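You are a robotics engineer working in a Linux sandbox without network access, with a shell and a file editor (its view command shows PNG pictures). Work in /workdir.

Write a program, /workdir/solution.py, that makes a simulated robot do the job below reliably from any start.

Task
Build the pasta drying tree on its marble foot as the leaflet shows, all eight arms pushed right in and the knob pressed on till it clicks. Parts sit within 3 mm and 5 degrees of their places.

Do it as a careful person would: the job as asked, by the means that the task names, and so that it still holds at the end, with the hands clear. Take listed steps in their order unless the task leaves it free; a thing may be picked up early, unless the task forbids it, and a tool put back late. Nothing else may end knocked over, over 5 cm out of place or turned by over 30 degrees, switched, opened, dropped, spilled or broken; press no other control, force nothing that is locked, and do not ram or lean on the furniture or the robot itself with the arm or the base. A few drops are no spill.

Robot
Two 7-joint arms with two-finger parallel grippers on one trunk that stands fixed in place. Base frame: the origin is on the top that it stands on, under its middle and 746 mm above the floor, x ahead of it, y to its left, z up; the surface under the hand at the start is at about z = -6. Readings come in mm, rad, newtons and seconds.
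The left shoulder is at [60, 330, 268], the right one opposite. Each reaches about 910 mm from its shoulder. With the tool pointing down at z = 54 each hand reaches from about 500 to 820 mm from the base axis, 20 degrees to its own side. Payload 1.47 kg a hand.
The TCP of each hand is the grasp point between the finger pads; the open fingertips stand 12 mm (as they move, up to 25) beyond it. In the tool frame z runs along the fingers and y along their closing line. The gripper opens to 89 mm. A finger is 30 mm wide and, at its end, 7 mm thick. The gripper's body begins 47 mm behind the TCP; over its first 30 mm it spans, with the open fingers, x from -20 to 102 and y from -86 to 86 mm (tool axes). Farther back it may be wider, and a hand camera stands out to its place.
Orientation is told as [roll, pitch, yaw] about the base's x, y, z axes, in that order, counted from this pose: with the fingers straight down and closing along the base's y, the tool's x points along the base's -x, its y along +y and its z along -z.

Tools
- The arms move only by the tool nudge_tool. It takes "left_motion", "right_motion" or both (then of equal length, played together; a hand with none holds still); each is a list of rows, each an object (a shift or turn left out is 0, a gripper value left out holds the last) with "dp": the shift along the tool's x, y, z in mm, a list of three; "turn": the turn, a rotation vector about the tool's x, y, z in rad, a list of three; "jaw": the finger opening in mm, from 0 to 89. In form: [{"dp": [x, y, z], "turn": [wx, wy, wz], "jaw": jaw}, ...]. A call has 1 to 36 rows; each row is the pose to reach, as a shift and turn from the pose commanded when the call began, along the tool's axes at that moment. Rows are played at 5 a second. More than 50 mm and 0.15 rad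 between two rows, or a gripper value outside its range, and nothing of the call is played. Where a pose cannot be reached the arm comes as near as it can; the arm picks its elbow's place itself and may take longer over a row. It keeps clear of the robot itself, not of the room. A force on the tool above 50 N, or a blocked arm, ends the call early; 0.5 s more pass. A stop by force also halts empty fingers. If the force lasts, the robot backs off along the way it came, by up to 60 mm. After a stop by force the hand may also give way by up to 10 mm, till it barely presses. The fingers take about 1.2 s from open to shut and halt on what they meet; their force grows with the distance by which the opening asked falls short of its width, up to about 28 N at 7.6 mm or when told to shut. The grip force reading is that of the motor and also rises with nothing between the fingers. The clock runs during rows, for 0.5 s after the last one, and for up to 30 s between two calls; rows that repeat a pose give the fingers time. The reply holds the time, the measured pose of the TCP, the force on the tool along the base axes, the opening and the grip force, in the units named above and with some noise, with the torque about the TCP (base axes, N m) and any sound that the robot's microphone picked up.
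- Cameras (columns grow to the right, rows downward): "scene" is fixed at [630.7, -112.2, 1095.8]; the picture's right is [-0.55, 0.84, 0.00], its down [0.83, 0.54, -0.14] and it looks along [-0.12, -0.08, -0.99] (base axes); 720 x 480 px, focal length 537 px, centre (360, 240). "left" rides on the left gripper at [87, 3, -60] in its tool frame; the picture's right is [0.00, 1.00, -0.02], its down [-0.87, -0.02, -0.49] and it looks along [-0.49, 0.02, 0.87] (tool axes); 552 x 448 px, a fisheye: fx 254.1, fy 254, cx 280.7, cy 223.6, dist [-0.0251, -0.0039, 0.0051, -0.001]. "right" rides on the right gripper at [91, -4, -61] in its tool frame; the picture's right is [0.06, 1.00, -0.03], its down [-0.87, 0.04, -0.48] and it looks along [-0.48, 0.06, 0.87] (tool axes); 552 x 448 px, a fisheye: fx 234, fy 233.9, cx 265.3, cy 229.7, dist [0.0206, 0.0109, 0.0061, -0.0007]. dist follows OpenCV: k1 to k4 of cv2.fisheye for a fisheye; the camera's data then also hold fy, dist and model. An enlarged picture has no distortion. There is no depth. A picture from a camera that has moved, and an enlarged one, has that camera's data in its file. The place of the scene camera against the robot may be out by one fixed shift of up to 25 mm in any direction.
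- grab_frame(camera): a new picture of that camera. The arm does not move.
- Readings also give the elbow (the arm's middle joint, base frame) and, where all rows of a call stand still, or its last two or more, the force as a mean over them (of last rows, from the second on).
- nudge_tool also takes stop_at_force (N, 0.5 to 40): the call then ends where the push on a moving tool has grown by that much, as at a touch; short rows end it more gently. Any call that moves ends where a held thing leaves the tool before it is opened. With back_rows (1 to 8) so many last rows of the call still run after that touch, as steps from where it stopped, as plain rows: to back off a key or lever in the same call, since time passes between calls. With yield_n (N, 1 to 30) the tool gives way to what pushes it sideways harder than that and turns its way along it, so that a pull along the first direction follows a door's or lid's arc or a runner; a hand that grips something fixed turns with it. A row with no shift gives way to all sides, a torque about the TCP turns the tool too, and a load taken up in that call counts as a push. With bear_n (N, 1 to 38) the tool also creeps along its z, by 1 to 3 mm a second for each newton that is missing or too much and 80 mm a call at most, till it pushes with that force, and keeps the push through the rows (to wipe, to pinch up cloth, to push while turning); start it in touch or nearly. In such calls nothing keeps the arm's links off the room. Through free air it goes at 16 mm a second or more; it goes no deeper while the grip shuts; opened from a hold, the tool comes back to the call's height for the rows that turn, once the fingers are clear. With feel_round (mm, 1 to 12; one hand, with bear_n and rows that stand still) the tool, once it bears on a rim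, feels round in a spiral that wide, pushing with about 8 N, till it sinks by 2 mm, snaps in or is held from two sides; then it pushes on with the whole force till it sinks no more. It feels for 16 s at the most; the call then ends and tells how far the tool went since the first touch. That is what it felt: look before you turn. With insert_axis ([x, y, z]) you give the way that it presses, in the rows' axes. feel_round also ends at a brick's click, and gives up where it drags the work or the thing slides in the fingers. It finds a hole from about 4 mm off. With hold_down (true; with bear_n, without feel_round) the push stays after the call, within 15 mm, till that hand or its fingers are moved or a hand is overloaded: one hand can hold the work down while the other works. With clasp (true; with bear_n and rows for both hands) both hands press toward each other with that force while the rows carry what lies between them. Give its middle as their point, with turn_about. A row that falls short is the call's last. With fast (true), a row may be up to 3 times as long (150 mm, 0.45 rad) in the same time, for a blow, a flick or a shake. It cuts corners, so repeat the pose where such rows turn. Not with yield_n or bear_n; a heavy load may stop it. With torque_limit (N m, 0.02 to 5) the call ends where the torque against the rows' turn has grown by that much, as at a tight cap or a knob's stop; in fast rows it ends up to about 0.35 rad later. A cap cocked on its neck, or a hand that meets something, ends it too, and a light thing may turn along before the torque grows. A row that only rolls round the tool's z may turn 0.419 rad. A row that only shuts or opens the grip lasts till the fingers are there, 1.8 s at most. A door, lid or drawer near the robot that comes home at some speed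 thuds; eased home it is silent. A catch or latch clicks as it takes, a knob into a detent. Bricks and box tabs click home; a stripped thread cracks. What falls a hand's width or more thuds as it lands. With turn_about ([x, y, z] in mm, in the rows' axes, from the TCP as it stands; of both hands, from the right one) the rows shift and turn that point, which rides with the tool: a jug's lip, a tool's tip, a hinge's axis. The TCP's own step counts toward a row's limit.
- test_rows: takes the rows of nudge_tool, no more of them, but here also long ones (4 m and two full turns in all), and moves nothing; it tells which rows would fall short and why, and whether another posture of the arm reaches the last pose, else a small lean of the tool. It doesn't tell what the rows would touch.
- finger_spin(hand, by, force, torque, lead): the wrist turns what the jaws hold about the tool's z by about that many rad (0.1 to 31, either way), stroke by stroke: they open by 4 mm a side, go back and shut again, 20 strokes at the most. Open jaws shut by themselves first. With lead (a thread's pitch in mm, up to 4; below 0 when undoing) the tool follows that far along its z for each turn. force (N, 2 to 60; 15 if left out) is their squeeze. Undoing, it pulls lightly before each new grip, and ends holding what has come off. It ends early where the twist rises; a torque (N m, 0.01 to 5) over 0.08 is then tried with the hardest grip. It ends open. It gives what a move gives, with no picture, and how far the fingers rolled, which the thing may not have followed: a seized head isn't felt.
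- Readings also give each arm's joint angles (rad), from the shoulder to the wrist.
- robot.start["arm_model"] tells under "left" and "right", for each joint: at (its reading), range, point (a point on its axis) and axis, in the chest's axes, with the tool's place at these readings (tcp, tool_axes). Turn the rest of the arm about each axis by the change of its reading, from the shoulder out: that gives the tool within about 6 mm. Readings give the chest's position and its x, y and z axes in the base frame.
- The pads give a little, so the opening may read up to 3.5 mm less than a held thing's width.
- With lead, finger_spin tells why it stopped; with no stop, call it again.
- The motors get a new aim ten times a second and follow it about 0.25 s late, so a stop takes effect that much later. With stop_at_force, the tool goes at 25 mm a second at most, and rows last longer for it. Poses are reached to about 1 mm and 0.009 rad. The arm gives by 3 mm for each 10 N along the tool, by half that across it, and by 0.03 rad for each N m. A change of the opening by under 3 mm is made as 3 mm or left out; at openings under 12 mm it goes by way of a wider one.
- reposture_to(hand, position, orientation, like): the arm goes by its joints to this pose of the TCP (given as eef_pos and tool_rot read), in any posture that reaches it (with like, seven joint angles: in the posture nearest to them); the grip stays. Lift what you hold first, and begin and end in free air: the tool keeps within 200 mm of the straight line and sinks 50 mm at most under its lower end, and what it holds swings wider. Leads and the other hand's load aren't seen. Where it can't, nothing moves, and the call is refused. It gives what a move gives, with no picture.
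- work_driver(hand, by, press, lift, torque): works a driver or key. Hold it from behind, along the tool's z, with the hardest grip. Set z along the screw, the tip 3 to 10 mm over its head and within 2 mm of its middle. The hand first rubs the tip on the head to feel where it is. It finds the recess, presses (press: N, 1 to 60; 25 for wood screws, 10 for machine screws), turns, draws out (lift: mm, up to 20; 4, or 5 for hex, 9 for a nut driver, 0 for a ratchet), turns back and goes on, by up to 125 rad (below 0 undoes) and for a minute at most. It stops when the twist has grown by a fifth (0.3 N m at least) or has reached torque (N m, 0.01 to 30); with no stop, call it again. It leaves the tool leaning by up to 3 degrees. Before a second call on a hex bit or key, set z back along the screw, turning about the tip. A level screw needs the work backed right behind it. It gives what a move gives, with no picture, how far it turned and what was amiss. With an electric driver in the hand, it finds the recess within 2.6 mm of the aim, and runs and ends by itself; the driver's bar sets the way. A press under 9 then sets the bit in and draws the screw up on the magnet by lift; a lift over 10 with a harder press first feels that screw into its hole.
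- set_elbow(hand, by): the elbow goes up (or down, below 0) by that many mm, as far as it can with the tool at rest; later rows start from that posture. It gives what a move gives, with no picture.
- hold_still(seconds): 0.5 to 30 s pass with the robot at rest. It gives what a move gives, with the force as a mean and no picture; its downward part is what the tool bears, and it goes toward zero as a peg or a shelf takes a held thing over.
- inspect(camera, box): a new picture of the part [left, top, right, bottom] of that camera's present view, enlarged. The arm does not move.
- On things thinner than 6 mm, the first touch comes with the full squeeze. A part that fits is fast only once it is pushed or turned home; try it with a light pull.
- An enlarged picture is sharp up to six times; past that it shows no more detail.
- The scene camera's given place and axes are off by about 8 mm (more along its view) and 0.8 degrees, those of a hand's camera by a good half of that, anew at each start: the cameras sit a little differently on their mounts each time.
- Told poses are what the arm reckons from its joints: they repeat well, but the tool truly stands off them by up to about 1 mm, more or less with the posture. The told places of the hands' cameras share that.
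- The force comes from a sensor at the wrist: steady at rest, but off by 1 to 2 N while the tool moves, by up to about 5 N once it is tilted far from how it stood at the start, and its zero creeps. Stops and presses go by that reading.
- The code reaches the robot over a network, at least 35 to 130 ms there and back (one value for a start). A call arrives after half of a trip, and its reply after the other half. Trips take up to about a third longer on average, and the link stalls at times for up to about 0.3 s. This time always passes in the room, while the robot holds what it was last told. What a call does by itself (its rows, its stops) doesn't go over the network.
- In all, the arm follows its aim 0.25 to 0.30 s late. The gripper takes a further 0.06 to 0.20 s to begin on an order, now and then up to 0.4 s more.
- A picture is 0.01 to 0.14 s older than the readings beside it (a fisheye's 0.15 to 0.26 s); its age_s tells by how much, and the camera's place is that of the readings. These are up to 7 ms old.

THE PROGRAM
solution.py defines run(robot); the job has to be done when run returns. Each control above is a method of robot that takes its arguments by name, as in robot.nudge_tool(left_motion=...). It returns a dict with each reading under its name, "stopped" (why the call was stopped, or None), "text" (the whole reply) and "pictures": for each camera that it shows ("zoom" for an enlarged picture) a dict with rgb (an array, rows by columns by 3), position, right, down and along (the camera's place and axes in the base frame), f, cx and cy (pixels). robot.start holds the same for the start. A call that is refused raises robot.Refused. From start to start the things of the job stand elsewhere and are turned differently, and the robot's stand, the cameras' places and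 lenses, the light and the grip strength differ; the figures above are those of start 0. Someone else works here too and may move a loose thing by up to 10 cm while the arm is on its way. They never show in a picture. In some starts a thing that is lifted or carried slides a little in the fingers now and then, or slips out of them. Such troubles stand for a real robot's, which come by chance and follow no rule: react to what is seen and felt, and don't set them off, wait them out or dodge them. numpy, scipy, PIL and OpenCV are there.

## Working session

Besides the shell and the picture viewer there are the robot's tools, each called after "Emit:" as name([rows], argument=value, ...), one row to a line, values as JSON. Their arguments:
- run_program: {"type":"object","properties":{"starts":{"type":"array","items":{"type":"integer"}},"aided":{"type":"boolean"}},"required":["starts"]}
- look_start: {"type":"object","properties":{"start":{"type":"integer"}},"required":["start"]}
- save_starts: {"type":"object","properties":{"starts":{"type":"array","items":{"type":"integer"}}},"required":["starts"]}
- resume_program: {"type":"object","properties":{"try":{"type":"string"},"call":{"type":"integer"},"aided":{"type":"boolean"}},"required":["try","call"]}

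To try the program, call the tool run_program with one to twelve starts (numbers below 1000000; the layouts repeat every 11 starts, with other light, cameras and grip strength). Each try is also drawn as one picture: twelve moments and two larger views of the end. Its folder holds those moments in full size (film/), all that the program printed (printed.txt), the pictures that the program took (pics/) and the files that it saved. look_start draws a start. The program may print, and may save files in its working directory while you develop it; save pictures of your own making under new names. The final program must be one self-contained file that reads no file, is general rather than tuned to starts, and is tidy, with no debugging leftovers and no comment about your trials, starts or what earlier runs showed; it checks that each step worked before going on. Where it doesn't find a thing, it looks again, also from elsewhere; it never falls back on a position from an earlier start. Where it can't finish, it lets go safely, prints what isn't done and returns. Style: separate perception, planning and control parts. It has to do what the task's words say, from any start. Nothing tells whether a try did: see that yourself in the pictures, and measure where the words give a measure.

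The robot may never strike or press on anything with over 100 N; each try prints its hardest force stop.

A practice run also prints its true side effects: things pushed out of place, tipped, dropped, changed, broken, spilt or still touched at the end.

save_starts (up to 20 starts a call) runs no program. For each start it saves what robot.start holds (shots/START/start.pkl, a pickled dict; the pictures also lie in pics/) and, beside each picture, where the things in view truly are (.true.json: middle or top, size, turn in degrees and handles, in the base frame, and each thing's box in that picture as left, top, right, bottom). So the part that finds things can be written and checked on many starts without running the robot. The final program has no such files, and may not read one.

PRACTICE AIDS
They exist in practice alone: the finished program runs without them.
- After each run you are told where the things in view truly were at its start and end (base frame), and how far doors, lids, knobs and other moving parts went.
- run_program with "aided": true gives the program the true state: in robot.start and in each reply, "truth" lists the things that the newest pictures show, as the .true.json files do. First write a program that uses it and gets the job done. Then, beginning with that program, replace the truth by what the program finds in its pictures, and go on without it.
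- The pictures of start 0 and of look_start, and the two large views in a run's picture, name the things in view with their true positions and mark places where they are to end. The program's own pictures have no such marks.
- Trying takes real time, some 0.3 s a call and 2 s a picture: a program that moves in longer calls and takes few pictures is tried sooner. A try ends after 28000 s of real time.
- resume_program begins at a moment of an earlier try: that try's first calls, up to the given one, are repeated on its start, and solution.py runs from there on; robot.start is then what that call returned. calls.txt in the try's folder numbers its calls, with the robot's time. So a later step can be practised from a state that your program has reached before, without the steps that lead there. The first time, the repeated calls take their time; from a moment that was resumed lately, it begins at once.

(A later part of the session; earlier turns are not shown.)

```bash
cd /workdir && sed -n 305,480p src/e_job.py
```

```text
    def aim_load(self, goal, at, step=15):
        """Brings the load to a pose, truest at this height on its axis."""
        rig, load = self.rig, self.load
        rig.reach(load.hand, goal @ inverse(load.held), step=step)
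        error = self.world.on_axis(goal, at) - self.world.on_axis(rig.pose(load.hand) @ load.held, at)
        if np.linalg.norm(error) > 0.45:
            rig.reach(load.hand, shifted(rig.aim[load.hand], error))

    def lower(self, home, at, depth, force):
        """Lowers the load into or onto its place till it bears; tells how far short of home it is."""
        rig, load = self.rig, self.load
        self.aim_load(shifted(home, UP * (depth + 5)), at)
        rig.move(load.hand, shifted(rig.aim[load.hand], -UP * (depth + 5 + force / 3)), step=2, guard=force, free=False)
        self.check_load()
        return self.world.on_axis(rig.pose(load.hand) @ load.held, at)[2] - self.world.on_axis(home, at)[2]

    def let_go(self, hand, jaw, *retreat):
        self.rig.grip(hand, jaw)
        if self.carried(hand):
            self.load = None
        self.rig.reach(hand, *retreat)

    def fetch(self, kind):
        """Takes the post, head or knob, unless it is in hand. One that has tipped over is first stood up."""
        for _ in range(6):
            if not self.load:
                self.need(kind)
                self.take(kind, self.world.loose[kind][0])
            if not self.load.tipped:
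                return
            self.put_down()
        raise Setback(f"the {kind} won't stand up")

    def bring(self, kind):
        """Carries the post, head or knob over its place."""
        self.fetch(kind)
        choice = self.tactics.mounting(self.load.hand, kind, self.load.held)
        self.begin(choice, f"mount the {kind}")
        self.check_load()
        return choice, choice.poses[1] @ self.load.held

    def put_down(self):
        """Puts the load on a free spot of the table from which it is easily taken."""
        rig, load = self.rig, self.load
        self.check_hold()
        choice = self.tactics.putting(load.hand, load.kind, load.held)
        hand = self.begin(choice, f"put the {load.kind} down")
        rig.reach(hand, shifted(choice.poses[1], UP * 12), step=15)
        self.check_load()
        idle = rig.force(hand)
        rig.move(hand, shifted(choice.poses[1], -UP * 4), step=2, guard=3, free=False)
        self.ease(hand, idle)
        self.world.loose[load.kind].append(choice.option)
        if load.tipped:
            self.lose(load.kind, origin(choice.option))
        self.let_go(hand, OPENING[load.kind], shifted(rig.aim[hand], UP * 15), choice.poses[0])

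    # ---- the steps

    def set_post(self):
        rig, world = self.rig, self.world
        if world.post_stands:
            return
        world.stand = self.tactics.stand()
        choice, home = self.bring("post")
        hand = choice.hand
        foot = self.see(hand, "foot", world.foot, 14, "socket")
        foot = pose(origin(foot), UP * bearing(axis(foot, 0)))
        home, world.foot = foot @ inverse(world.foot) @ home, foot
        for offset in PECKS:
            self.check_hold()
            if self.lower(home @ pose(offset), -POST_LENGTH / 2, TENON_LENGTH * world.scale, 14) < 4:
                break
            rig.reach(hand, shifted(rig.aim[hand], UP * 25), step=10)
        else:
            raise Setback("the post won't go into the foot")
        self.shift_foot(hand, home)
        world.post_stands = True
        self.let_go(hand, OPENING["post"], backed(rig.aim[hand], 70))

    def shift_foot(self, hand, post):
        """Slides the foot by the post to where the tree has room."""
        rig, world = self.rig, self.world
        grip = post @ inverse(self.load.held)
        shift, angle = origin(world.stand) - origin(world.foot), turn_of(inverse(world.foot) @ world.stand)[2]
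        shift[2] = 0
        if np.linalg.norm(shift) > 6 or abs(angle) > 8 * DEG:
            play = unit(shift + 1e-6) * min(7, np.linalg.norm(shift) / 2)
            beyond = angle + 3.5 * DEG * np.sign(angle) * (abs(angle) > 8 * DEG)
            way = [shifted(turned(grip, origin(post), share * beyond), share * (shift + play))
                   for share in (0, 0.5, 1)]
            rig.move(hand, *way, step=6, free=False)
            grip, world.foot = (shifted(turned(thing, origin(post), angle), shift) for thing in (grip, world.foot))
        rig.move(hand, grip, step=6, free=False)

    def set_head(self):
        rig, world = self.rig, self.world
        if world.head is not None:
            return
        choice, home = self.bring("head")
        hand = choice.hand
        post = world.foot @ pose(UP * (POST_LENGTH / 2 - TENON_LENGTH) * world.scale)
        rig.reach(hand, choice.poses[0] @ pose(-X * 50))
        change = self.see(hand, "post", post, 20) @ inverse(post)
        for offset, twist in itertools.product(PECKS, (0, choice.option)):
            self.check_hold()
            goal = change @ shifted(turned(home, origin(home), twist), offset)
            if self.lower(goal, 0, TENON_LENGTH * world.scale, 6) < 6:
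                break
            rig.reach(hand, shifted(rig.aim[hand], UP * 12), step=10)
        else:
            raise Setback("the head won't go onto the post")
        rig.move(hand, goal @ inverse(self.load.held), free=False)
        world.head = change @ world.foot @ pose(UP * (POST_LENGTH - 2 * TENON_LENGTH) * world.scale)
        self.let_go(hand, OPENING["head"], shifted(rig.aim[hand], UP * 55))
        self.see_head(hand)

    def free_knob(self):
        """Moves the knob aside if the tree's arms would keep the hands from it."""
        if not self.load:
            self.need("knob")
            if self.tactics.knob_is_handy(self.world.loose["knob"][0]):
                return
            self.take("knob", self.world.loose["knob"][0])
        self.put_down()

    def turn_tree(self, angle):
        """Turns the whole tree on the table by one of its arms, and keeps it from wandering off its site."""
        rig, world = self.rig, self.world
        if not angle:
            return
        choice = self.tactics.turning(angle, [hand for hand in OTHER if not self.carried(hand)])
        hand = self.begin(choice, "turn the tree", jaw=PEEPING)
        self.see_head(hand)
        grip, lag = self.tactics.root_grip(*choice.option), np.sign(angle) * TURN_LAG
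        homeward = np.clip(origin(world.stand) - origin(world.head), -15, 15) * [1, 1, 0]
        self.grasp(hand, "dowel", grip)
        way = [shifted(turned(rig.aim[hand], origin(world.head), share * (angle + lag)), share * homeward)
               for share in np.linspace(0, 1, 9)[1:]]
        rig.move(hand, *way, step=6, free=False)
        world.head = turned(rig.pose(hand), origin(rig.pose(hand)), -lag) @ inverse(grip) @ world.head
        self.let_go(hand, PEEPING, shifted(rig.aim[hand], UP * 50))
        self.see_head(hand)

    def fetch_dowel(self):
        """Takes a dowel, unless one is in hand, with the tree turned so that a hole is within easy reach."""
        if not self.load:
            self.need("dowel", 8 - len(self.world.filled))
            angle, hand, dowel = self.tactics.next_arm()
            self.turn_tree(angle)
            self.take("dowel", dowel, [hand])
        self.check_hold()
        self.turn_tree(self.tactics.turn_for(self.load.hand, self.load.held))

    def fit_arm(self, count):
        """Sees to it that so many arms are home."""
        rig, world = self.rig, self.world
        if self.proud is not None:
            ways = [self.tactics.fitting(hand, self.proud) for hand in OTHER]
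        elif len(world.filled) >= count:
            return
        else:
            self.fetch_dowel()
            ways = [self.tactics.fitting(self.load.hand, hole, self.load.held) for hole in self.tactics.open_holes()]
        fit, hold = max(ways, key=lambda pair: pair[0].mark)
        hand = self.begin(fit, "bring the dowel to a hole")
        holder = self.hold_head(hold)
        if self.proud is None:
            self.enter_dowel(hand, holder, fit.option)
        self.press_dowel(hand, holder, fit.option)
        self.let_go(holder, OPENING["head"], shifted(rig.aim[holder], UP * 55))

    def hold_head(self, hold):
        holder = self.begin(hold, "hold the head", jaw=OPENING["head"], alone=False)
        self.see_head(holder)
```

```bash
cd /workdir && sed -n 1,420p src/c_planning.py
```

```text
# ======================================================================================
# Planning
# ======================================================================================

# Balls that cover the right arm as it points straight up: link, x and y from its base axis, z, radius.
# The left arm is its mirror image.
ARM_BALLS = np.array([
    (0, 0, 0, 5, 60), (0, 0, 0, 55, 52), (0, 0, 0, 105, 52), (1, 0, 0, 160, 40), (1, 0, -14, 215, 44),
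    (1, 0, -26, 268, 54), (2, 0, 70, 268, 62), (2, 0, 80, 335, 44), (2, 0, 50, 385, 46),
    (2, 0, 10, 425, 48), (2, 0, 0, 470, 48), (3, 15, 0, 515, 48), (3, 52, 0, 561, 50),
    (4, 52, -72, 561, 48), (4, 20, -68, 610, 42), (4, -10, -38, 660, 44), (4, -25, -5, 705, 44),
    (5, -25, 0, 750, 44), (5, -25, 30, 795, 42), (5, -25, 68, 845, 32), (5, -25, 58, 903, 44),
    (6, -25, 0, 903, 48), (6, -65, 0, 908, 42), (6, -101, 0, 908, 44), (6, -101, 0, 950, 42),
    (7, -101, 0, 995, 42)], float)
BASE_BALLS, COLUMN_BALLS, UPPER_ARM_BALLS, WRIST_BALL = 3, 6, 11, 20
# The robot's camera mast, as rods: one end, the other end, radius.
MAST = np.array([(-4, 0, 112, -46, 0, 256, 12), (-46, 0, 256, -89, 0, 447, 16), (-89, 0, 447, -90, 0, 700, 24),
                 (-80, 0, 740, -80, 0, 800, 70), (0, 0, 0, 0, 0, 55, 44), (-100, 12, 106, 63, 12, 106, 5),
                 (-100, -12, 106, 63, -12, 106, 5)], float)
CLUTTER = 28.0              # height of the things that lie about on the table
HEADROOM = 290.0            # above this, things that stand beside the work are out of the way
MARGIN, AMPLE = 10.0, 40.0  # least clearance, and one beyond which more is of no use
EASY = 118.0                # a mark that is good enough where both hands work side by side
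ALIKE = 0.35                # postures that differ by less need no planned way between them
SWINGS = (0.0, 0.6, -0.6, 1.2, -1.2)
# For each joint: the middle and half the width of its comfortable range, and the cost of a radian beyond.
COMFORT = np.array([(0, 0.4, 0, 0, 0, 0, 0), (1.4, 1.2, 0, 0, 0, 0, 0), (12, 15, 6, 0, 0, 0, 1)])
OTHER = {"left": "right", "right": "left"}
OPENING = {"post": 55.0, "head": 50.0, "dowel": 18.0, "knob": 50.0}     # of the jaws, to take a part
LEAST_BITE = 2.2            # of the fingertips beyond a dowel's axis
ROLL_STEP, MOST_ROLL = 6 * DEG, 33 * DEG        # of a hand round the axis of a dowel in its hole
ROLL_CREEP = 0.15           # share of a grip's roll by which the shutting fingers roll the dowel against it
TURN_LAG = 5 * DEG          # by which the tree lags behind the hand that turns it
LOW_LEANS = (-50 * DEG, 22 * DEG)       # how far a hand can lean with its fingertips at the table
PEEPING = 56.0              # opening of the jaws, to see a part between them
# Grips come in three grades: usual, unusual, and for cramped places.
# On a dowel: how far out from its middle, lean (below 0: the camera is on the side of its tip) and roll
# in degrees, cost.
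DOWEL_GRIPS = [
    [(18, 20, 0, 0), (30, 20, 0, 4), (18, 27, 0, 5), (6, 27, 0, 8), (45, 5, 0, 5)],
    [(along, lean, roll, cost + 0.9 * abs(roll)) for roll in (0, 10, -10, 18, -18, 26, -26)
     for along, lean, cost in ((14, 20, 3), (30, 13, 7), (31, 7, 9), (55, 0, 10), (68, 10, 8), (30, -35, 20),
                               (68, -16, 16))],
    [(along, lean, 0, 15) for along in (53, 20) for lean in (22, -22, -30, -36, -41, -47)]]
LEANS = {"post": [[45], [55, 35], []], "head": [[0], [10, -10, 18, -18]], "knob": [[0], [20, -20, 35, -35, -50]]}
SPINS = {"head": [[0], [25, -25, 45, -45], []], "knob": [[0], [25, -25, 55, -55, 90], []]}  # on a part that has tipped


class ArmModel:
    """Kinematics and shape of one arm. Postures come in rows of seven joint angles."""

    def __init__(self, start, hand, camera):
        model = start["arm_model"][hand]
        chest = np.eye(4)
        chest[:3, :3], chest[:3, 3] = np.array(start["chest axes"]).T, start["chest position"]
        self.at = np.array(model["at"], float)
        self.low, self.high = np.array(model["range"], float).T
        self.points = apply(chest, model["point"])
        self.axes = unit(np.array(model["axis"], float)) @ chest[:3, :3].T
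        self.twists = np.zeros((7, 4, 4))
        for twist, point, direction in zip(self.twists, self.points, self.axes):
            twist[:3, :3] = np.cross(np.eye(3), direction)
            twist[:3, 3] = np.cross(point, direction)
        self.tool_at = chest @ pose(model["tcp"], Rotation.from_matrix(np.array(model["tool_axes"]).T).as_rotvec())
        self.base = self.points[0] * [1, 1, 0]
        self.sense = np.sign(self.axes[0, 2])
        self.camera = camera
        upright = self.links(np.zeros((1, 7)))[0]
        self.tool_upright = upright[7] @ self.tool_at
        self.ball_links = ARM_BALLS[:, 0].astype(int)
        places = self.base + ARM_BALLS[:, 1:4] * [1, self.sense, 1]
        self.ball_places = np.array([np.r_[apply(inverse(upright[link]), place), 1]
                                     for link, place in zip(self.ball_links, places)])

    def links(self, Q):
        change = (Q - self.at)[:, :, None, None]
        steps = np.eye(4) + np.sin(change) * self.twists + (1 - np.cos(change)) * (self.twists @ self.twists)
        frames = [np.broadcast_to(np.eye(4), (len(Q), 4, 4))]
        for k in range(7):
            frames.append(frames[-1] @ steps[:, k])
        return np.stack(frames, 1)

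    def tool(self, Q):
        return self.links(Q)[:, 7] @ self.tool_at

    def follow(self, goals, Q, keep_swing=False, rounds=14):
        """The postures in which the arm ends if it goes to the goals by the least joint motion,
        and whether it gets there."""
        Q = np.array(Q, float)
        for _ in range(rounds):
            links = self.links(Q)
            tool = links[:, 7] @ self.tool_at
            twist = np.cross(tool[:, :3, :3], goals[:, :3, :3], axis=1).sum(2) / 2
            error = np.hstack([(origin(goals) - origin(tool)) / 300, twist])
            if np.abs(error).max() < 1e-4:
                break
            axes = np.einsum("nkij,kj->nki", links[:, :7, :3, :3], self.axes)
            points = np.einsum("nkij,kj->nki", links[:, :7, :3, :3], self.points) + origin(links[:, :7])
            rates = np.concatenate([np.cross(axes, origin(tool)[:, None] - points) / 300, axes], 2)
            if keep_swing:
                rates[:, 2] = 0
            gram = rates.transpose(0, 2, 1) @ rates + 1e-3 * np.eye(6)
            step = (rates @ np.linalg.solve(gram, error[..., None]))[..., 0]
            Q += step / np.maximum(1, np.abs(step).max(1, keepdims=True) / 0.4)
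        facing = np.einsum("nij,nij->n", tool[:, :3, :3], goals[:, :3, :3]) > 2.9
        return Q, facing & (np.abs(error).max(1) < 2e-3)

    def solve(self, goals, swing):
        """Elbow-up postures for the goals, with the upper arm rolled by swing."""
        wrist = origin(goals) - 247 * axis(goals) - self.points[1]
        out = np.maximum(np.hypot(wrist[:, 0], wrist[:, 1]) - 76, 40)
        span = np.clip(np.hypot(out, wrist[:, 2]), 150, 635)
        upper, lower = 298.0, 351.0
        Q = np.zeros((len(goals), 7))
        Q[:, 1] = (np.arctan2(out, wrist[:, 2]) - 0.18
                   - np.arccos((upper ** 2 + span ** 2 - lower ** 2) / (2 * upper * span)))
        Q[:, 3] = 0.40 + np.arccos((span ** 2 - upper ** 2 - lower ** 2) / (2 * upper * lower))
        Q[:, 0], Q[:, 2] = self.sense * (bearing(wrist) - 0.8 * swing), self.sense * swing
        rest = (np.linalg.inv(self.links(Q)[:, 7] @ self.tool_at @ inverse(self.tool_upright))
                @ goals @ inverse(self.tool_upright))
        Q[:, 4] = self.sense * np.arctan2(rest[:, 1, 2], rest[:, 0, 2])
        Q[:, 5] = np.arccos(np.clip(rest[:, 2, 2], -1, 1))
        Q[:, 6] = self.sense * np.arctan2(rest[:, 2, 1], -rest[:, 2, 0])
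        Q, reached = self.follow(goals, Q, keep_swing=True)
        Q[:, ::2] = wrap(Q[:, ::2])
        return Q, reached

    def freedom(self, Q):
        """How far the joints are from their stops, a stretched elbow and a straight wrist."""
        stops = np.minimum(Q - self.low, self.high - Q).min(1)
        return np.minimum(stops, np.minimum(Q[:, 3] - 0.6, np.abs(Q[:, 5]) - 0.1))

    def balls(self, Q, jaw, load=(), fingers=True):
        """Centres (for each posture) and radii of balls that cover the arm, the hand and its load."""
        body = origin(self.camera) - 22 * axis(self.camera)
        hand = [(-37, 0, -92, 23), (-37, 0, -110, 23), (*body, 26), (62, 0, -112, 22)]
        for side in (-1, 1):
            hand += [(0, 22 * side, -74, 33), (0, 17 * side, -105, 36), (0, 13 * side, -135, 38),
                     (0, side * (39 + 0.37 * jaw), -42 - 0.28 * jaw, 16), (0, side * (jaw / 2 + 6), -25, 17)]
        if fingers:
            hand += [(0, side * (jaw / 2 + 4), z, 16) for side in (-1, 1) for z in (-5, 12)]
        hand = np.array(hand + list(load), float)
        links = self.links(Q)
        on_arm = np.einsum("nkij,kj->nki", links[:, self.ball_links, :3], self.ball_places)
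        tool = links[:, 7] @ self.tool_at
        on_hand = np.einsum("nij,kj->nki", tool[:, :3, :3], hand[:, :3]) + origin(tool)[:, None]
        return np.concatenate([on_arm, on_hand], 1), np.r_[ARM_BALLS[:, 4], hand[:, 3]]


def rod_gaps(centres, radii, rods):
    """For each posture, the least gap between its balls and the rods."""
    start, along = rods[:, :3], rods[:, 3:6] - rods[:, :3]
    points = centres.reshape(-1, 3)
    length = (along ** 2).sum(1) + 1e-9
    onto = points @ along.T - (start * along).sum(1)
    share = np.clip(onto / length, 0, 1)
    square = (points ** 2).sum(1)[:, None] - 2 * points @ start.T + (start ** 2).sum(1)
    gaps = np.sqrt(np.maximum(square - share * (2 * onto - share * length), 0)) - rods[:, 6]
    return (gaps.min(1).reshape(centres.shape[:2]) - radii).min(1)


def beyond_hull(corners, points):
    """How far points are outside the convex hull of some corners, seen from above."""
    faces = ConvexHull(corners).equations
    return (points[..., :2] @ faces[:, :2].T + faces[:, 2]).max(-1)


def apart(posture, other):
    """A distance between postures in which joints count by how far they move the arm."""
    return np.linalg.norm((posture - other) * [1, 1, 0.8, 0.8, 0.5, 0.5, 0.25], axis=-1)


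def find_route(start, goal, vias, free):
    """Grows branches of free postures from both ends toward the vias till two can be joined, and cuts
    the corners off the route so found. Gives its postures after the start, or None."""
    def line(a, b):
        return np.linspace(a, b, int(apart(a, b) / 0.018) + 3)

    def nearest(tree, posture):
        return tree[apart(np.array([branch[-1] for branch in tree]), posture).argmin()]

    def grown(branch, via):
        steps = line(branch[-1], via)
        return branch + [steps[max(0, np.logical_and.accumulate(free(steps)).sum() - 2)]]

    def pruned(route):
        far = next(k for k in range(len(route) - 1, 0, -1) if k == 1 or free(line(route[0], route[k])).all())
        return [route[far]] + (pruned(route[far:]) if far < len(route) - 1 else [])

    if free(line(start, goal)).all():
        return [goal]
    from_start, from_goal = [[start]], [[goal]]
    for via in vias[free(vias)]:
        for tree in (from_start, from_goal):
            tree.append(grown(nearest(tree, via), via))
            first, last = nearest(from_start, tree[-1][-1]), nearest(from_goal, tree[-1][-1])
            if free(line(first[-1], last[-1])).all():
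                return pruned(first + last[::-1])
    return None


def load_balls(kind, held, scale):
    """Balls in the tool's frame that cover a part with the pose `held` in that frame."""
    shape = {"post": [(z, 20) for z in range(-75, 76, 25)], "dowel": [(z, 10) for z in range(-72, 73, 16)],
             "head": [(15, 22), (40, 42)], "knob": [(14, 19)]}[kind]
    return [(*apply(held, UP * z * scale), radius * scale) for z, radius in shape]


def bite(held):
    """How far the fingertips reach beyond the axis of a dowel with this pose in the tool's frame."""
    slope = held[2, 2] / held[0, 2]
    return FINGERTIP - held[2, 3] + held[0, 3] * slope + 8 * abs(slope)


def roll_of(held):
    """How far a hand is rolled round a dowel with this pose in the tool's frame, when it holds it in its hole."""
    return wrap(np.arctan2(-held[1, 0], held[1, 1]), np.pi)


def setting_down(kind, held):
    """The hand's lean that sets a held part on the table as upright as can be; in degrees, the tilt at which
    the part then comes to rest, and how far it rocks to get there."""
    upright = np.arctan2(-held[0, 2], -held[2, 2])
    for still in STILL[kind]:
        wanted = upright - np.copysign(still * DEG, upright)
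        lean = wanted if kind in LONG else np.clip(wanted, *LOW_LEANS)
        rocking = abs(lean - wanted) / DEG
        if rocking < (23 if kind == "knob" else 12):
            break
    return lean, still, rocking


@dataclass
class Choice:
    """A way to do something: the hand, its tool poses in turn, the posture for each, and a mark."""
    mark: float
    hand: str = None
    poses: np.ndarray = None
    postures: np.ndarray = None
    option: object = None


def best(choices):
    return max(choices, key=lambda choice: choice.mark, default=Choice(-np.inf))


def handiest(choices, postures):
    """The best choice, given that it is a bother to move an arm far from its present posture."""
    return max(choices, key=lambda choice: choice.mark - 8 * apart(choice.postures[0], postures[choice.hand]))


def ranked(choices):
    return sorted((choice for choice in choices if choice.mark > 0), key=lambda choice: -choice.mark)


class Planner:
    """Chooses postures and paths that keep clear of the robot, the tree and the room."""

    def __init__(self, world, arms):
        self.world, self.arms = world, arms
        self.random = np.random.default_rng(0)
        self.rest = {}
        self.way_back = {hand: np.zeros((0, 7)) for hand in arms}
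        self.balked = []            # hands and postures that they have failed to reach
        for hand, arm in arms.items():
            self.rest[hand] = arm.solve(tool_pose(arm.base + [370, 0.08 * arm.base[1], 370], 0)[None], 0.0)[0][0]

    def obstacles(self, without=None):
        world, s = self.world, self.world.scale
        rods = list(MAST)
        if without != "head":
            rods += [(*world.on_axis(head, 30), *world.on_axis(head, 42), 42 * s) for head in world.loose["head"]]
        if world.post_stands and without != "tree":
            rods.append((*origin(world.foot), *world.on_axis(world.foot, 150), 19 * s))
        if world.head is not None and without != "tree":
            rods.append((*world.on_axis(world.head, 36), *world.on_axis(world.head, 42), 42 * s))
            for hole in world.filled:
                dowel = world.seat(hole)
                rods.append((*world.on_axis(dowel, -60), *world.on_axis(dowel, 78), 8 * s))
        return np.array(rods)

    def arm_rods(self, hand, posture, jaw=40.0, load=()):
        centres, radii = self.arms[hand].balls(posture[None], jaw, load)
        return np.column_stack([centres[0], centres[0], radii])

    def parked(self, hand):
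        """An arm at rest, with the berth that the robot gives it."""
        rods = self.arm_rods(hand, self.rest[hand])
        rods[BASE_BALLS:, 6] += 18
        return rods

    def room_gaps(self, centres, radii):
        """Only the space over and just around the parts counts as free. It widens with height."""
        bases = [(x, 0.92 * arm.base[1]) for arm in self.arms.values() for x in (0, 110)]
        parked = [(x, 0.92 * arm.base[1]) for arm in self.arms.values() for x in (-80, 430)]
        height = centres[..., 2] - self.world.table
        low = np.minimum(80 + 0.45 * height, 185) - beyond_hull(bases + self.world.outline, centres)
        high = np.minimum(185 - beyond_hull(bases + parked + self.world.outline, centres), height - HEADROOM + MARGIN)
        return (np.maximum(low, high) - radii).min(1)

    def gaps(self, hand, Q, rods, jaw, load=(), fingers=True):
        """For each posture, an arm's clearance from itself, the rods, the table and the room."""
        centres, radii = self.arms[hand].balls(Q, jaw, load, fingers)
        own = np.linalg.norm(centres[:, WRIST_BALL:, None] - centres[:, None, :UPPER_ARM_BALLS], axis=-1)
        own = (own - radii[WRIST_BALL:, None] - radii[:UPPER_ARM_BALLS]).min((1, 2))
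        centres, radii = centres[:, COLUMN_BALLS:], radii[COLUMN_BALLS:]
        table = (centres[..., 2] - radii).min(1) - self.world.table - CLUTTER
        return np.column_stack([own, rod_gaps(centres, radii, rods), MARGIN + 15 * table,
                                MARGIN + 2 * (self.room_gaps(centres, radii) - MARGIN)])

    def room(self, hand, posture, tools, rods, jaw):
        """The clearance that an arm has in each of some tool poses near its present posture."""
        arm = self.arms[hand]
        Q, reached = arm.follow(tools, np.tile(posture, (len(tools), 1)))
        return reached * np.minimum(self.gaps(hand, Q, rods, jaw).min(1), 130 * arm.freedom(Q))

    def rate(self, hand, options, jaw, rods=None, without=None, swings=SWINGS, fingers=False):
        """Marks for options, each (tool poses in turn, cost, tag). A mark below 0 rules one out."""
        arm = self.arms[hand]
        if not options:
            return []
        if rods is None:
            rods = self.parked(OTHER[hand])
        rods = np.vstack([self.obstacles(without), rods])
        poses = np.repeat(np.array([option[0] for option in options]), len(swings), 0)
        swing = np.tile(swings, len(options))
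        postures = np.zeros(poses.shape[:2] + (7,))
        room = np.full(len(poses), AMPLE)
        alive = np.arange(len(poses))
        for k, opening in enumerate(np.broadcast_to(jaw, poses.shape[1])):
            Q, reached = (arm.follow(poses[alive, k], postures[alive, k - 1]) if k
                          else arm.solve(poses[:, 0], swing))
            postures[alive, k] = Q
            gap = np.minimum(self.gaps(hand, Q, rods, opening, fingers=fingers).min(1), 130 * arm.freedom(Q))
            room[alive] = np.where(reached, np.minimum(room[alive], gap), -np.inf)
            alive = alive[room[alive] >= MARGIN]
            if not len(alive):
                break
        cost = np.repeat([option[1] for option in options], len(swings))
        cost = cost + np.maximum(0, np.abs(postures[:, 0] - COMFORT[0]) - COMFORT[1]) @ COMFORT[2]
        cost += sum(20 * (apart(postures[:, 0], posture) < 0.2) for side, posture in self.balked if side == hand)
        marks = np.where(room >= MARGIN, 100 + room - cost, -np.inf)
        picks = marks.reshape(len(options), -1).argmax(1) + len(swings) * np.arange(len(options))
        return [Choice(marks[n], hand, poses[n], postures[n], option[2]) for n, option in zip(picks, options)]

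    def vias(self, hand, start, goal, spread):
        """Random postures by which a way from start to goal may lead, those of the least detour first."""
        arm, random = self.arms[hand], self.random
        seeds = start + np.clip(random.uniform(-0.4, 1.4, (200, 1)), 0, 1) * (goal - start)
        seeds[::2, 6] = random.uniform(*sorted([start[6], goal[6]]), 100)
        tools = arm.tool(seeds)
        tools[:, :2, 3] += random.normal(0, spread, (200, 2)) * random.uniform(0, 1, (200, 1))
        tools[:, 2, 3] += (400 - tools[:, 2, 3]) * random.uniform(0, 1, 200)
        raised = seeds + random.normal(0, spread / 400, (200, 7))
        raised[:, 1:6] += (self.rest[hand] - seeds)[:, 1:6] * random.uniform(0, 1.1, (200, 1))
        vias = np.vstack([arm.follow(tools, seeds, rounds=5)[0], raised, self.rest[hand]])
        vias = vias[arm.freedom(vias) > 0.05]
        return vias[np.argsort(apart(vias, start) + apart(vias, goal))]

    def path(self, hand, start, goal, rods, jaw, load=(), margins=MARGIN * np.array([2, 1, 1, 0.3, 0.3])):
        """Postures that lead from start to goal along straight lines in joint space, or None."""
        gaps = partial(self.gaps, hand, rods=np.vstack([self.obstacles(), rods]), jaw=jaw, load=load)
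        ends = np.array([start, goal])
        at_ends = gaps(ends)

        def free(Q, margin):
            near_ends = at_ends - 3 + 20 * apart(Q[:, None], ends)[..., None]
            return np.all(gaps(Q) >= np.minimum(margin, near_ends.min(1)), 1)

        for margin, spread in zip(margins, (60, 100, 200, 150, 300)):
            vias = self.vias(hand, start, goal, spread)
            if margin <= MARGIN:
                vias = np.vstack([self.way_back[hand], vias])
            route = find_route(start, goal, vias, partial(free, margin=margin))
            if route:
                self.way_back[hand] = np.array([start, *route])[::-1]
                return route
        return None

    def is_open(self, choice, jaw, rods):
        """Whether a roomy way leads from an arm's rest to where a choice begins."""
        hand = choice.hand
        return bool(self.path(hand, self.rest[hand], choice.postures[0], rods, jaw, margins=[2 * MARGIN] * 2))


class Tactics:
    """The ways to do each step of the job, and the best of them."""

    def __init__(self, world, planner):
        self.world, self.planner = world, planner

    def vantages(self, hand, target, distance, leans=(-30,), rolls=(0,)):
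        """Ways to aim a hand's camera at a point, the best first."""
        camera = self.planner.arms[hand].camera
        options = []
        for azimuth, lean, roll in itertools.product(range(0, 360, 30), leans, rolls):
            tool = tool_pose(target, azimuth * DEG, lean * DEG, roll * DEG)
            options.append(([tool @ pose(-apply(camera, UP * distance))], 0, None))
        return ranked(self.planner.rate(hand, options, 70, swings=SWINGS[:3], fingers=True))

    def calibration_tour(self, hand):
        """Looks at the foot from near and far, with the hand turned in as different ways as the arm easily allows."""
        def vantages(distances):
            for distance in distances:
                choices = self.vantages(hand, origin(self.world.foot), distance, (-45, -25, 5), (-22, 0, 22))
                if len(choices) >= 12:
                    break
            return [choice for choice in choices if choice.mark > choices[0].mark - 18]

        def novelty(choice):
            handy = np.abs(choice.postures[0] - tour[0].postures[0]).max() < 1.7
            turns = [turn_of(inverse(choice.poses[0]) @ other.poses[0]) for other in tour]
            return handy * np.linalg.norm(np.multiply(turns, [1, 1, 0.6]), axis=1).min()

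        near, far = vantages((180, 215, 250)), vantages((360, 320))
        tour = near[:1]
        for choices in (near, near, far, far) if near and far else ():
            tour.append(max(choices, key=novelty))
        return sorted(tour, key=lambda choice: choice.postures[0, 6])
```

```bash
cd /workdir && sed -n 420,840p src/c_planning.py
```

```text
        return sorted(tour, key=lambda choice: choice.postures[0, 6])

    def step_aside(self, hand, posture, jaw):
        """A free step across a hand's view, in the tool's frame, for a second look; None if there is none."""
        planner = self.planner
        steps = np.array([pose([0, side, -back]) for side in (55, -55, 35, -35) for back in (0, 25)])
        rods = np.vstack([planner.obstacles(), planner.parked(OTHER[hand])])
        room = planner.room(hand, posture, planner.arms[hand].tool(posture[None]) @ steps, rods, jaw)
        return steps[np.minimum(room, 2 * MARGIN).argmax()] if room.max() > MARGIN else None

    def site(self):
        """The place among the parts, nearest to the foot, at which both hands have room to work on the tree."""
        world, s = self.world, self.world.scale
        here = origin(world.foot)
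        shifts = np.array([r * heading(a) for r in range(0, 240, 6) for a in np.arange(36) * 10 * DEG])
        places = (here + shifts)[:, :2]
        crown = (DISC_RADIUS + DOWEL_LENGTH - HOLE_DEPTH) * s
        lack = np.maximum(0, crown + 65 - np.linalg.norm(places, axis=1))
        lack += 3 * np.maximum(0, beyond_hull(world.outline, places) + 0.6 * FOOT_RADIUS)
        for arm in self.planner.arms.values():
            reach = np.linalg.norm(places - arm.base[:2], axis=1)
            lack += np.maximum(0, 330 - reach) + np.maximum(0, reach - 560)
        things = [(world.on_axis(part, z)[:2], radius) for kind, radius, heights in
                  (("head", 45, [0]), ("knob", 20, [0]), ("dowel", 35, [-65, 0, 65]))
                  for part in world.loose[kind] for z in heights]
        for place, radius in things:
            least = min(FOOT_RADIUS * s + radius + 8, np.linalg.norm(here[:2] - place))
            for share in (0.5, 1.0):
                lack += 5 * np.maximum(0, least - np.linalg.norm((here + share * shifts)[:, :2] - place, axis=1))
        return shifted(world.foot, shifts[np.argmin(3 * lack + np.linalg.norm(shifts, axis=1))])

    def stand(self):
        """The foot's pose at the site, turned so that the first dowel has a hole within easy reach."""
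        world, site = self.world, self.site()
        grasp, _, taken = self.grasps("dowel", pose_along(UP * (world.table + REST_HEIGHT), X))[0]
        with world.supposing(head=site @ pose(UP * (POST_LENGTH - 2 * TENON_LENGTH) * world.scale)):
            marks = np.array([[self.fitting(hand, hole, inverse(grasp) @ taken)[0].mark
                               for hole in (np.arange(24) + 0.5) / 3] for hand in OTHER])
        marks = np.clip(np.minimum(marks, np.roll(marks, 1, 1)).max(0), 0, EASY).reshape(4, 6).max(0)
        steps = max(range(-3, 3), key=lambda k: marks[k] - 2 * abs(k))
        return site @ pose(turn=UP * steps * 15 * DEG)

    def grasps(self, kind, part, grade=0):
        """Tool poses that hold a loose part, each with a cost and the part's pose as it is taken."""
        world = self.world

        def at(point, azimuth, lean, lowest, roll=0.0):
            tool = tool_pose(point, azimuth, lean, roll)
            below = FINGERTIP * abs(tool[2, 2]) + 15 * abs(tool[2, 0]) + (OPENING[kind] / 2 + 7) * abs(tool[2, 1])
            return backed(tool, (lowest + below - point[2]) / abs(tool[2, 2]))

        if is_tipped(kind, part):
            return self.corner_grasps(kind, part, SPINS[kind][grade])
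        if kind in ROUND and grade == 2:
            return self.corner_grasps(kind, part, range(-90, 90, 15))
        if kind == "head":
            lowest = world.on_axis(part, DISC_TOP)[2] + 1.5
            return [(at(world.on_axis(part, 60), azimuth * DEG, lean * DEG, lowest), 2 * abs(lean), part)
                    for azimuth in range(0, 360, 30) for lean in LEANS[kind][grade]]
        if kind == "knob":
            return [(at(world.on_axis(part, 12), azimuth * DEG, lean * DEG, part[2, 3] + 4), 0.4 * abs(lean), part)
                    for azimuth in range(0, 360, 30) for lean in LEANS[kind][grade]]
        found = []
        for end in (1, -1):
            taken = pose_along(origin(part), end * axis(part))
            azimuth = bearing(axis(taken))
            if kind == "post":
                found += [(at(world.on_axis(taken, 12), azimuth + np.pi, -lean * DEG, origin(part)[2] - 10),
                           abs(lean - 45), taken) for lean in LEANS[kind][grade]]
                continue
            for along, lean, roll, cost in DOWEL_GRIPS[grade]:
                point, flip = world.on_axis(taken, along), -1 if lean < 0 else 1
                grasp = at(point, bearing(flip * axis(taken)), lean * DEG - flip * np.arcsin(axis(taken)[2]),
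                           max(point[2] - 9.5 - 0.25 * abs(roll), world.table + 1), roll * DEG)
                depth = bite(inverse(grasp) @ taken)
                on_rail = along > RAIL_SPAN / 2 - 20 and point[2] - world.table > 12
                if depth > LEAST_BITE + 1 or grade == 2:
                    cost += 2 * max(0, 7 - depth) + 12 * on_rail + 7 * self.crowding(grasp, part)
                    found.append((grasp, cost, taken @ pose(turn=-UP * flip * ROLL_CREEP * roll * DEG)))
        return found

    def corner_grasps(self, kind, part, spins):
        """Grips with the corners of the fingertips across a knob, or the neck or collar of a head, however it
        lies. They cost the less the more upright the hand can set it down."""
        world, tilt = self.world, tilt_of(part)
        if kind == "knob":
            place, facing, most = np.r_[world.on_axis(part, 11)[:2], world.lowest(kind, part) + 3], 0, 90 * DEG
        elif tilt < 110 * DEG:
            place, facing, most = world.on_axis(part, DISC_TOP + 2), tilt, 92 * DEG
        else:
            place, facing, most = world.on_axis(part, COLLAR_TOP - 2), tilt - np.pi, 62 * DEG
        face, found = pose(place, UP * bearing(axis(part))) @ pose(turn=Y * facing), []
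        for side, lean in itertools.product((1, -1), np.linspace(*LOW_LEANS, 7)):
            slant = side * lean - facing
            tip = [-11 * np.sin(slant), 0, 15 * abs(np.sin(slant))]
            grip = backed(tool_pose(tip, bearing(side * X), side * slant), FINGERTIP)
            held = inverse(face @ grip) @ part
            _, still, rocking = setting_down(kind, held)
            for spin in spins if abs(slant) < most else ():
                grasp = face @ pose(turn=UP * spin * DEG) @ grip
                cost = (still + rocking + abs(spin) * is_tipped(kind, part)) / 3 + 8 * abs(slant)
                found.append((grasp, cost, grasp @ held))
        return found

    def crowding(self, grasp, dowel):
        """How deep the backs of the open fingers would cut into the other dowels."""
        world = self.world
        points = [world.on_axis(other, z) for other in world.loose["dowel"] if not same_place(other, dowel)
                  for z in range(-78, 79, 4)]
        points = apply(inverse(grasp), np.reshape(points, (-1, 3)))
        points[:, :2] = np.abs(points[:, :2])
        corners = np.array([(15, 7, FINGERTIP), (15, 14, 15)]) + Y * OPENING["dowel"] / 2
        gaps = np.linalg.norm(np.maximum(points[:, None] - corners, 0), axis=-1)
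        return (DOWEL_RADIUS * world.scale + 0.5 - gaps).max(initial=0)

    def futility(self, tool):
        """The cost of trying again where, or just as, it has been tried in vain."""
        changes = [inverse(tool) @ other for other in self.world.futile]
        return sum((12 + 18 * (np.linalg.norm(turn_of(change)) < 9 * DEG)) * (np.linalg.norm(origin(change)) < 16)
                   for change in changes)

    @staticmethod
    def approach(kind, grasp):
        """Tool poses to look at a part, to stand over it and to grip it."""
        over = shifted(grasp, UP * 24) if kind == "dowel" else backed(shifted(grasp, UP * 10), 28)
        return [over @ pose([0, np.clip(-170 * grasp[2, 1], -30, 30), -60]), over, grasp]

    def takings(self, kind, part, hands):
        """Ways to take a part, the best first. The option of each is the part's pose in the hand."""
        choices, jaws = [], [PEEPING, OPENING[kind], OPENING[kind]]
        for grade, enough in enumerate((122, 85, 0)):
            options = [(self.approach(kind, grasp), cost + self.futility(grasp), inverse(grasp) @ taken)
                       for grasp, cost, taken in self.grasps(kind, part, grade)]
            swings = SWINGS if grade < 2 else np.linspace(-1.5, 1.5, 13)
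            choices += [choice for hand in hands
                        for choice in self.planner.rate(hand, options, jaws, without=kind, swings=swings)]
            usable = ranked(choices)
            if kind == "dowel" and self.is_jammed(part):
                usable = self.with_pinning(usable, part)
            if best(usable).mark > enough:
                break
        return usable

    def mounting(self, hand, kind, held):
        """The way to bring the post, head or knob down onto its place: over it, home, and what may follow."""
        world, s = self.world, self.world.scale
        grip = inverse(held)
        options = []
        if kind == "post":
            for k in range(4):
                home = world.foot @ pose(UP * (POST_LENGTH / 2 - TENON_LENGTH) * s, UP * k * np.pi / 2) @ grip
                moved = world.stand @ inverse(world.foot) @ home
                options.append(([shifted(home, UP * 60), home, moved, backed(moved, 70)], 0, None))
        elif kind == "head":
            if tilt_of(held) < 157 * DEG:
                return Choice(-np.inf)
            top = world.foot @ pose(UP * (POST_LENGTH - 2 * TENON_LENGTH) * s)
            for k, other in itertools.product(range(8), (np.pi / 4, -np.pi / 4)):
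                home = top @ pose(turn=UP * k * np.pi / 4) @ grip
                options.append(([shifted(home, UP * 60), home, turned(home, origin(top), other)], 0, other))
        else:
            for k in range(12):
                home = pose(world.on_axis(world.head, NECK_TOP), UP * k * np.pi / 6) @ grip
                options.append(([shifted(home, UP * 50), home], 0, None))
        return best(self.planner.rate(hand, options, OPENING[kind], without="tree"))

    def taking(self, kind, part, hands=tuple(OTHER), like=None):
        """The best way to take a part from which it can also be put in its place; failing that, with a poor mark,
        the best way to get hold of it. One that is like an earlier choice has the edge."""
        def mark(choice):
            alike = like and like.hand == choice.hand and np.abs(like.postures[0] - choice.postures[0]).max() < ALIKE
            return choice.mark + 12 * bool(alike)

        choices = sorted((choice for hand in hands
                          for choice in sorted(self.takings(kind, part, [hand]), key=mark, reverse=True)[:12]),
                         key=mark, reverse=True)
        first = best(choices[:1])
        if is_tipped(kind, part):
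            return first
        for least, shortlist in ((112, choices[:12]), (0, choices)):
            for choice in shortlist:
                if kind == "dowel":
                    sequel = best(self.fitting(choice.hand, hole, choice.option)[0] for hole in self.open_holes())
                else:
                    sequel = self.mounting(choice.hand, kind, choice.option)
                if sequel.mark > least:
                    return choice
        return replace(first, mark=min(first.mark, 1))

    def mates(self, dowel):
        """Where the other dowels of a dowel's rest lie, or have lain."""
        world, loose = self.world, self.world.loose["dowel"]
        gone = [seen for seen in world.seen_dowels if not any(same_place(seen, other) for other in loose)]
        return [other for other in loose + gone if other[2, 3] - world.table > 9
                and np.linalg.norm(origin(other) - origin(dowel)) < 150 and not same_place(other, dowel)]

    def splay(self, dowel):
        """How much farther a dowel is from its mates at the rail on its z side than at the other."""
        ends = [self.world.on_axis(dowel, z) for z in (-RAIL_SPAN / 2, RAIL_SPAN / 2)]
        return np.median([np.diff(np.abs(apply(inverse(mate), ends)[:, 1])) for mate in self.mates(dowel)] or [0])

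    def has_stuck(self, dowel):
        return any(same_place(dowel, other) for other in self.world.stuck)

    def is_on_rails(self, dowel):
        return abs(dowel[2, 2]) < 2.5 * DEG and dowel[2, 3] - self.world.table > 12

    def is_jammed(self, dowel):
        """A dowel that lies level but askew on its rest is likely to be jammed between the lugs."""
        return self.has_stuck(dowel) or (self.is_on_rails(dowel) and 8 < abs(self.splay(dowel)) < 30)

    def may_have_rolled(self, dowel):
        """Whether a dowel lies other than squarely on a rest that has been left in peace."""
        shaken = self.world.upset or any(np.linalg.norm(origin(dowel) - place) < 150 for place in self.world.shaken)
        return shaken or not self.is_on_rails(dowel) or abs(self.splay(dowel)) > 8

    def jam_points(self, dowel):
        """Where a jammed dowel crosses the rails: between its lugs, and where it splays out."""
        rail = np.copysign(RAIL_SPAN / 2, self.splay(dowel))
        return self.world.on_axis(dowel, -rail), self.world.on_axis(dowel, rail)

    def unhooking(self, dowel):
        """Moves that free a jammed dowel: the end that splays out rises, then the other."""
        pinched, free = self.jam_points(dowel)
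        hinge = 7 * DEG * unit(np.cross(free - pinched, UP))
        first = pose(pinched, hinge) @ pose(-pinched)
        return [first, first @ pose(free, -hinge) @ pose(-free)]

    def leverage(self, dowel, grip, pin):
        """The moment with which a grip can prise up a jammed dowel before its rest tips, for each newton that
        pins the rest down."""
        pinched, free = self.jam_points(dowel)
        (_, _, lifted), (_, aside, pinned) = apply(inverse(pose_along(pinched, free - pinched)), [grip, pin])
        endwise = (RAIL_SPAN + 6 - pinned) / max(RAIL_SPAN + 6 - lifted, 1)
        return min(pinned, lifted * endwise, lifted * (1 - abs(aside) / RAIL_LENGTH))

    def pinning(self, taking, dowel):
        """The way for the other hand to hold down a dowel's rest: by another dowel on it, or by a rail."""
        world, options = self.world, []
        grip = apply(taking.poses[2], UP * (FINGERTIP - 6))
        for mate in self.mates(dowel):
            points = ([world.on_axis(mate, z) + UP * DOWEL_RADIUS for z in range(-40, 41, 20)]
                      if any(mate is loose for loose in world.loose["dowel"]) else
                      [world.on_axis(mate, z) for z in (-RAIL_SPAN / 2, RAIL_SPAN / 2)])
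            for point, quarter, lean, roll in itertools.product(points, range(4), (-45, -25, 0, 15), (-32, 0, 32)):
                tool = tool_pose(point, bearing(axis(mate)) + quarter * np.pi / 2, lean * DEG, roll * DEG)
                tool = tool @ pose([*np.clip(4 * tool[2, :2], -1, 1) * [13, 5], -FINGERTIP])
                cost = 35 - self.leverage(dowel, grip, point) + (abs(lean) + abs(roll)) / 15 + self.futility(tool)
                options.append(([backed(shifted(tool, UP * 70), 90), shifted(tool, UP * 25), tool], cost, None))
        rods = np.vstack([self.planner.arm_rods(taking.hand, posture, 18) for posture in taking.postures[1:]])
        choices = ranked(self.planner.rate(OTHER[taking.hand], options, 0, rods, swings=SWINGS[:3]))
        return next((choice for choice in choices[:2] if self.planner.is_open(choice, 0, rods)), Choice(-np.inf))

    def with_pinning(self, takings, dowel):
        """Ways to take a jammed dowel, marked down where the grip is rolled, on the lug at the end that splays
        out or far from it, or where the other hand can't well hold the rest."""
        def eased(taking):
            reach = abs(apply(inverse(taking.poses[2]), self.jam_points(dowel)[1])[0])
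            cost = 0.7 * abs(roll_of(taking.option)) / DEG + (0.3 * (reach - 35) if reach > 20 else 40)
            return replace(taking, mark=taking.mark - cost)

        choices, unpinned = [], -np.inf if self.has_stuck(dowel) else 60
        for taking in ranked(map(eased, takings))[:30]:
            if taking.mark > best(choices).mark + 5:
                mark = min(taking.mark, max(self.pinning(taking, dowel).mark, unpinned))
                choices.append(replace(taking, mark=mark))
        return ranked(choices)

    def knob_is_handy(self, knob):
        """Whether the knob is still easy to get at with arms all round the tree."""
        with self.world.supposing(filled=np.arange(0, 8, 0.25)):
            choice = self.taking("knob", knob)
            return choice.mark > 100 and self.planner.is_open(choice, PEEPING, self.planner.parked(OTHER[choice.hand]))

    def free_spots(self, kind):
        """Places among the things on the table where a part could lie, the roomiest and clearest of the tree first."""
        world = self.world
        outline, foot = np.array(world.outline), origin(world.foot)
        xs, ys = map(np.arange, outline.min(0), outline.max(0), (30, 30))
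        spots = np.array(list(itertools.product(xs, ys, [world.table])))
        rods = [(*foot, *foot, FOOT_RADIUS * world.scale + 10), (0, 0, 0, 0, 0, 0, 130)]
        rods += [(*arm.base, *arm.base, 150) for arm in self.planner.arms.values()]
        rods += [(*world.on_axis(part, -70), *world.on_axis(part, 70), 45) for part in world.seen_dowels]
        rods += [(*origin(part), *origin(part), 60) for other in ("head", "knob") for part in world.loose[other]]
        room = np.minimum(15 - beyond_hull(outline, spots), rod_gaps(spots[:, None], 0, np.array(rods)))
        lack = np.maximum(0, {"post": 100, "head": 50, "dowel": 90, "knob": 25}[kind] - room)
        return spots[np.argsort(12 * lack + np.abs(np.linalg.norm(spots - foot, axis=1) - 310))]

    def putting(self, hand, kind, held):
        """The way to lay a part on a free spot from which it is easily taken. The option is its pose there."""
        (lean, tilt, _), choices = setting_down(kind, held), []
        for spot in self.free_spots(kind)[:150]:
            options = []
            for azimuth in range(0, 360, 30):
                part = self.world.laid(kind, tool_pose(spot, azimuth * DEG, lean) @ held, spot)
                tips = apply(part @ inverse(held), [(15, 0, FINGERTIP), (-15, 0, FINGERTIP)])
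                tool = shifted(part @ inverse(held), UP * max(0, spot[2] + 3 - tips[:, 2].min()))
                options.append(([backed(shifted(tool, UP * 25), 45), tool], 0, part))
            ways = ranked(self.planner.rate(hand, options, OPENING[kind]))
            if ways and is_tipped(kind, ways[0].option):
                way, sequel = max(((way, self.taking(kind, way.option)) for way in ways),
                                  key=lambda pair: pair[0].mark / 3 + pair[1].mark)
                if sequel.mark > 0 and setting_down(kind, sequel.option)[1] < tilt:
                    return way
            elif ways and ways[0].mark > 115 and (kind != "knob" or self.knob_is_handy(ways[0].option)):
                return ways[0]
            choices += ways[:1]
        return best(choices[:3])

    def from_above(self, height, jaw, postures):
        """The way to bring fingertips down the head's axis to this height, best from near an arm's present posture."""
        place = self.world.on_axis(self.world.head, height) + UP * FINGERTIP
        options = [([tool_pose(place + UP * rise, azimuth * DEG) for rise in (65, 0)], 0, None)
                   for azimuth in range(0, 360, 30)]
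        return handiest([choice for hand in OTHER for choice in self.planner.rate(hand, options, jaw, without="tree")],
                        postures)

    def neck_grip(self, azimuth):
        return tool_pose(self.world.on_axis(self.world.head, DISC_TOP) + UP * (FINGERTIP + 2), azimuth)

    def push_pose(self, dowel):
        """The tool pose in which the side of the shut fingers touches this dowel's outer end."""
        end = self.world.on_axis(dowel, DOWEL_LENGTH / 2)
        return backed(tool_pose(end + 15 * axis(dowel), bearing(axis(dowel)), -np.arcsin(axis(dowel)[2])), 3)

    def fitting(self, hand, hole, held=None):
        """Ways for one hand to fit the dowel that it holds, or else only to push the one in the hole, and
        for the other hand to hold the head by its neck."""
        seat = self.world.seat(hole)
        pushing = [self.push_pose(seat @ pose(UP * out)) for out in (22, 0)]
        carried = ([shifted(pushing[0], UP * 50)] if held is None else
                   [seat @ pose(UP * out) @ inverse(held) for out in (70, 10)])
        fits = [self.planner.rate(hand, [(carried + pushing, 0, hole)], 21, without="tree", swings=[swing])[0]
                for swing in SWINGS[:3]]
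        return self.with_holder(fits, bearing(axis(seat)) + np.array([85, -85]) * DEG)

    def with_holder(self, choices, azimuths):
        """The best of one hand's choices with the other hand on the head's neck, and the way for that hand."""
        holds = [([shifted(grip, UP * 55), grip], 0, None) for grip in map(self.neck_grip, azimuths)]
        pair = Choice(-np.inf), None
        for choice in ranked(choices):
            if choice.mark > pair[0].mark:
                rods = np.vstack([self.planner.arm_rods(choice.hand, posture, 12) for posture in choice.postures])
                hold = best(self.planner.rate(OTHER[choice.hand], holds, 36, rods, without="tree"))
                if hold.mark > pair[0].mark:
                    pair = replace(choice, mark=min(choice.mark, hold.mark)), hold
        return pair

    def rolls(self, hand, postures, dowel, held):
        """The angles by which a hand can roll the dowel that it holds in a hole, the smallest first."""
        planner, other = self.planner, OTHER[hand]
        angles = ROLL_STEP * np.array(sorted(range(-10, 11), key=abs))
        tools = np.array([dowel @ pose(turn=UP * angle) @ inverse(held) for angle in angles])
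        rods = np.vstack([planner.obstacles("tree"), planner.arm_rods(other, postures[other])])
        room = planner.room(hand, postures[hand], tools, rods, 12)
        return angles[(room >= min(MARGIN, room[0]) - 5) & (np.abs(roll_of(held) + angles) < MOST_ROLL + ROLL_STEP)]

    def root_grip(self, hole, side):
        dowel = self.world.seat(hole)
        return backed(tool_pose(self.world.on_axis(dowel, -22), bearing(side * axis(dowel))), 8)

    def turnings(self, holes, angles, hands=tuple(OTHER)):
        """Ways to grip the dowel in one of the holes at its root and to swing it round the post to these angles."""
        options = []
        for hole, side in itertools.product(holes, (1, -1)):
            path = [turned(self.root_grip(hole, side), origin(self.world.head), angle) for angle in angles]
            options.append(([shifted(path[0], UP * 50), *path, shifted(path[-1], UP * 50)], 0, (hole, side)))
        return [choice for hand in hands for choice in self.planner.rate(hand, options, PEEPING, without="tree")]

    def turning(self, angle, hands):
        return best(self.turnings(self.world.filled, np.linspace(0, angle + np.sign(angle) * TURN_LAG, 5), hands))

    def open_holes(self):
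        """The holes whose turn it is: first those along the post's faces, then those between."""
        empty = [hole for hole in range(8) if hole not in self.world.filled]
        return [hole for hole in empty if hole % 2 == 0] or empty

    def next_arm(self):
        """How far to turn the tree first, and which dowel to take then with which hand. A jammed one comes
        first, while there is room for both hands at its rest."""
        tree = origin(self.world.head)
        dowels = sorted(self.world.loose["dowel"], key=lambda dowel: np.linalg.norm((origin(dowel) - tree)[:2]))

        def offers(dowels, allowance):
            for rank, dowel in enumerate(dowels):
                for taking in self.takings("dowel", dowel, OTHER)[:8] if 4 * rank < allowance() - 3 else ():
                    yield 4 * rank + 100 + AMPLE - taking.mark, taking.hand, taking.option, dowel

        for some in ([dowel for dowel in dowels if self.is_jammed(dowel)], dowels):
            with suppress(Setback):
                return self.best_turn(OTHER, partial(offers, some))
        return self.best_turn(OTHER, partial(offers, dowels), regrip=True)

    def turn_for(self, hand, held):
        """How far the other hand is to turn the tree for a dowel that is in hand."""
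        return self.best_turn([OTHER[hand]], lambda allowance: [(0, hand, held, None)])[0]

    def best_turn(self, turners, offers, regrip=False):
        """The cheapest turn of the tree, hand and dowel among offers of (cost, hand, pose in it, dowel). With
        regrip, the dowel needn't fit a hole as it is taken."""
        world, head = self.world, self.world.head
        least, plan, unease = 200, None, {}
        for steps in sorted(range(-12, 13), key=abs):
            angle, effort = steps * 15 * DEG, 12 + abs(steps) if steps else 0
            if effort > least - 3 or (steps and self.turning(angle, turners).mark < 0):
                continue
            with world.supposing(head=turned(head, origin(head), angle)):
                for cost, hand, held, dowel in offers(lambda: least - effort):
                    for hole in self.open_holes() if effort + cost < least else ():
                        key = (hand, (3 * hole + steps) % 24, *np.round(turn_of(held), 1), round(held[0, 3] / 10))
                        if key not in unease:
                            unease[key] = 0 if regrip else 2 * max(0, EASY - self.fitting(hand, hole, held)[0].mark)
                        if effort + cost + unease[key] < least:
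                            least, plan = effort + cost + unease[key], (angle, hand, dowel)
        if plan is None:
            raise Setback("no dowel can be brought to a hole")
        return plan
```

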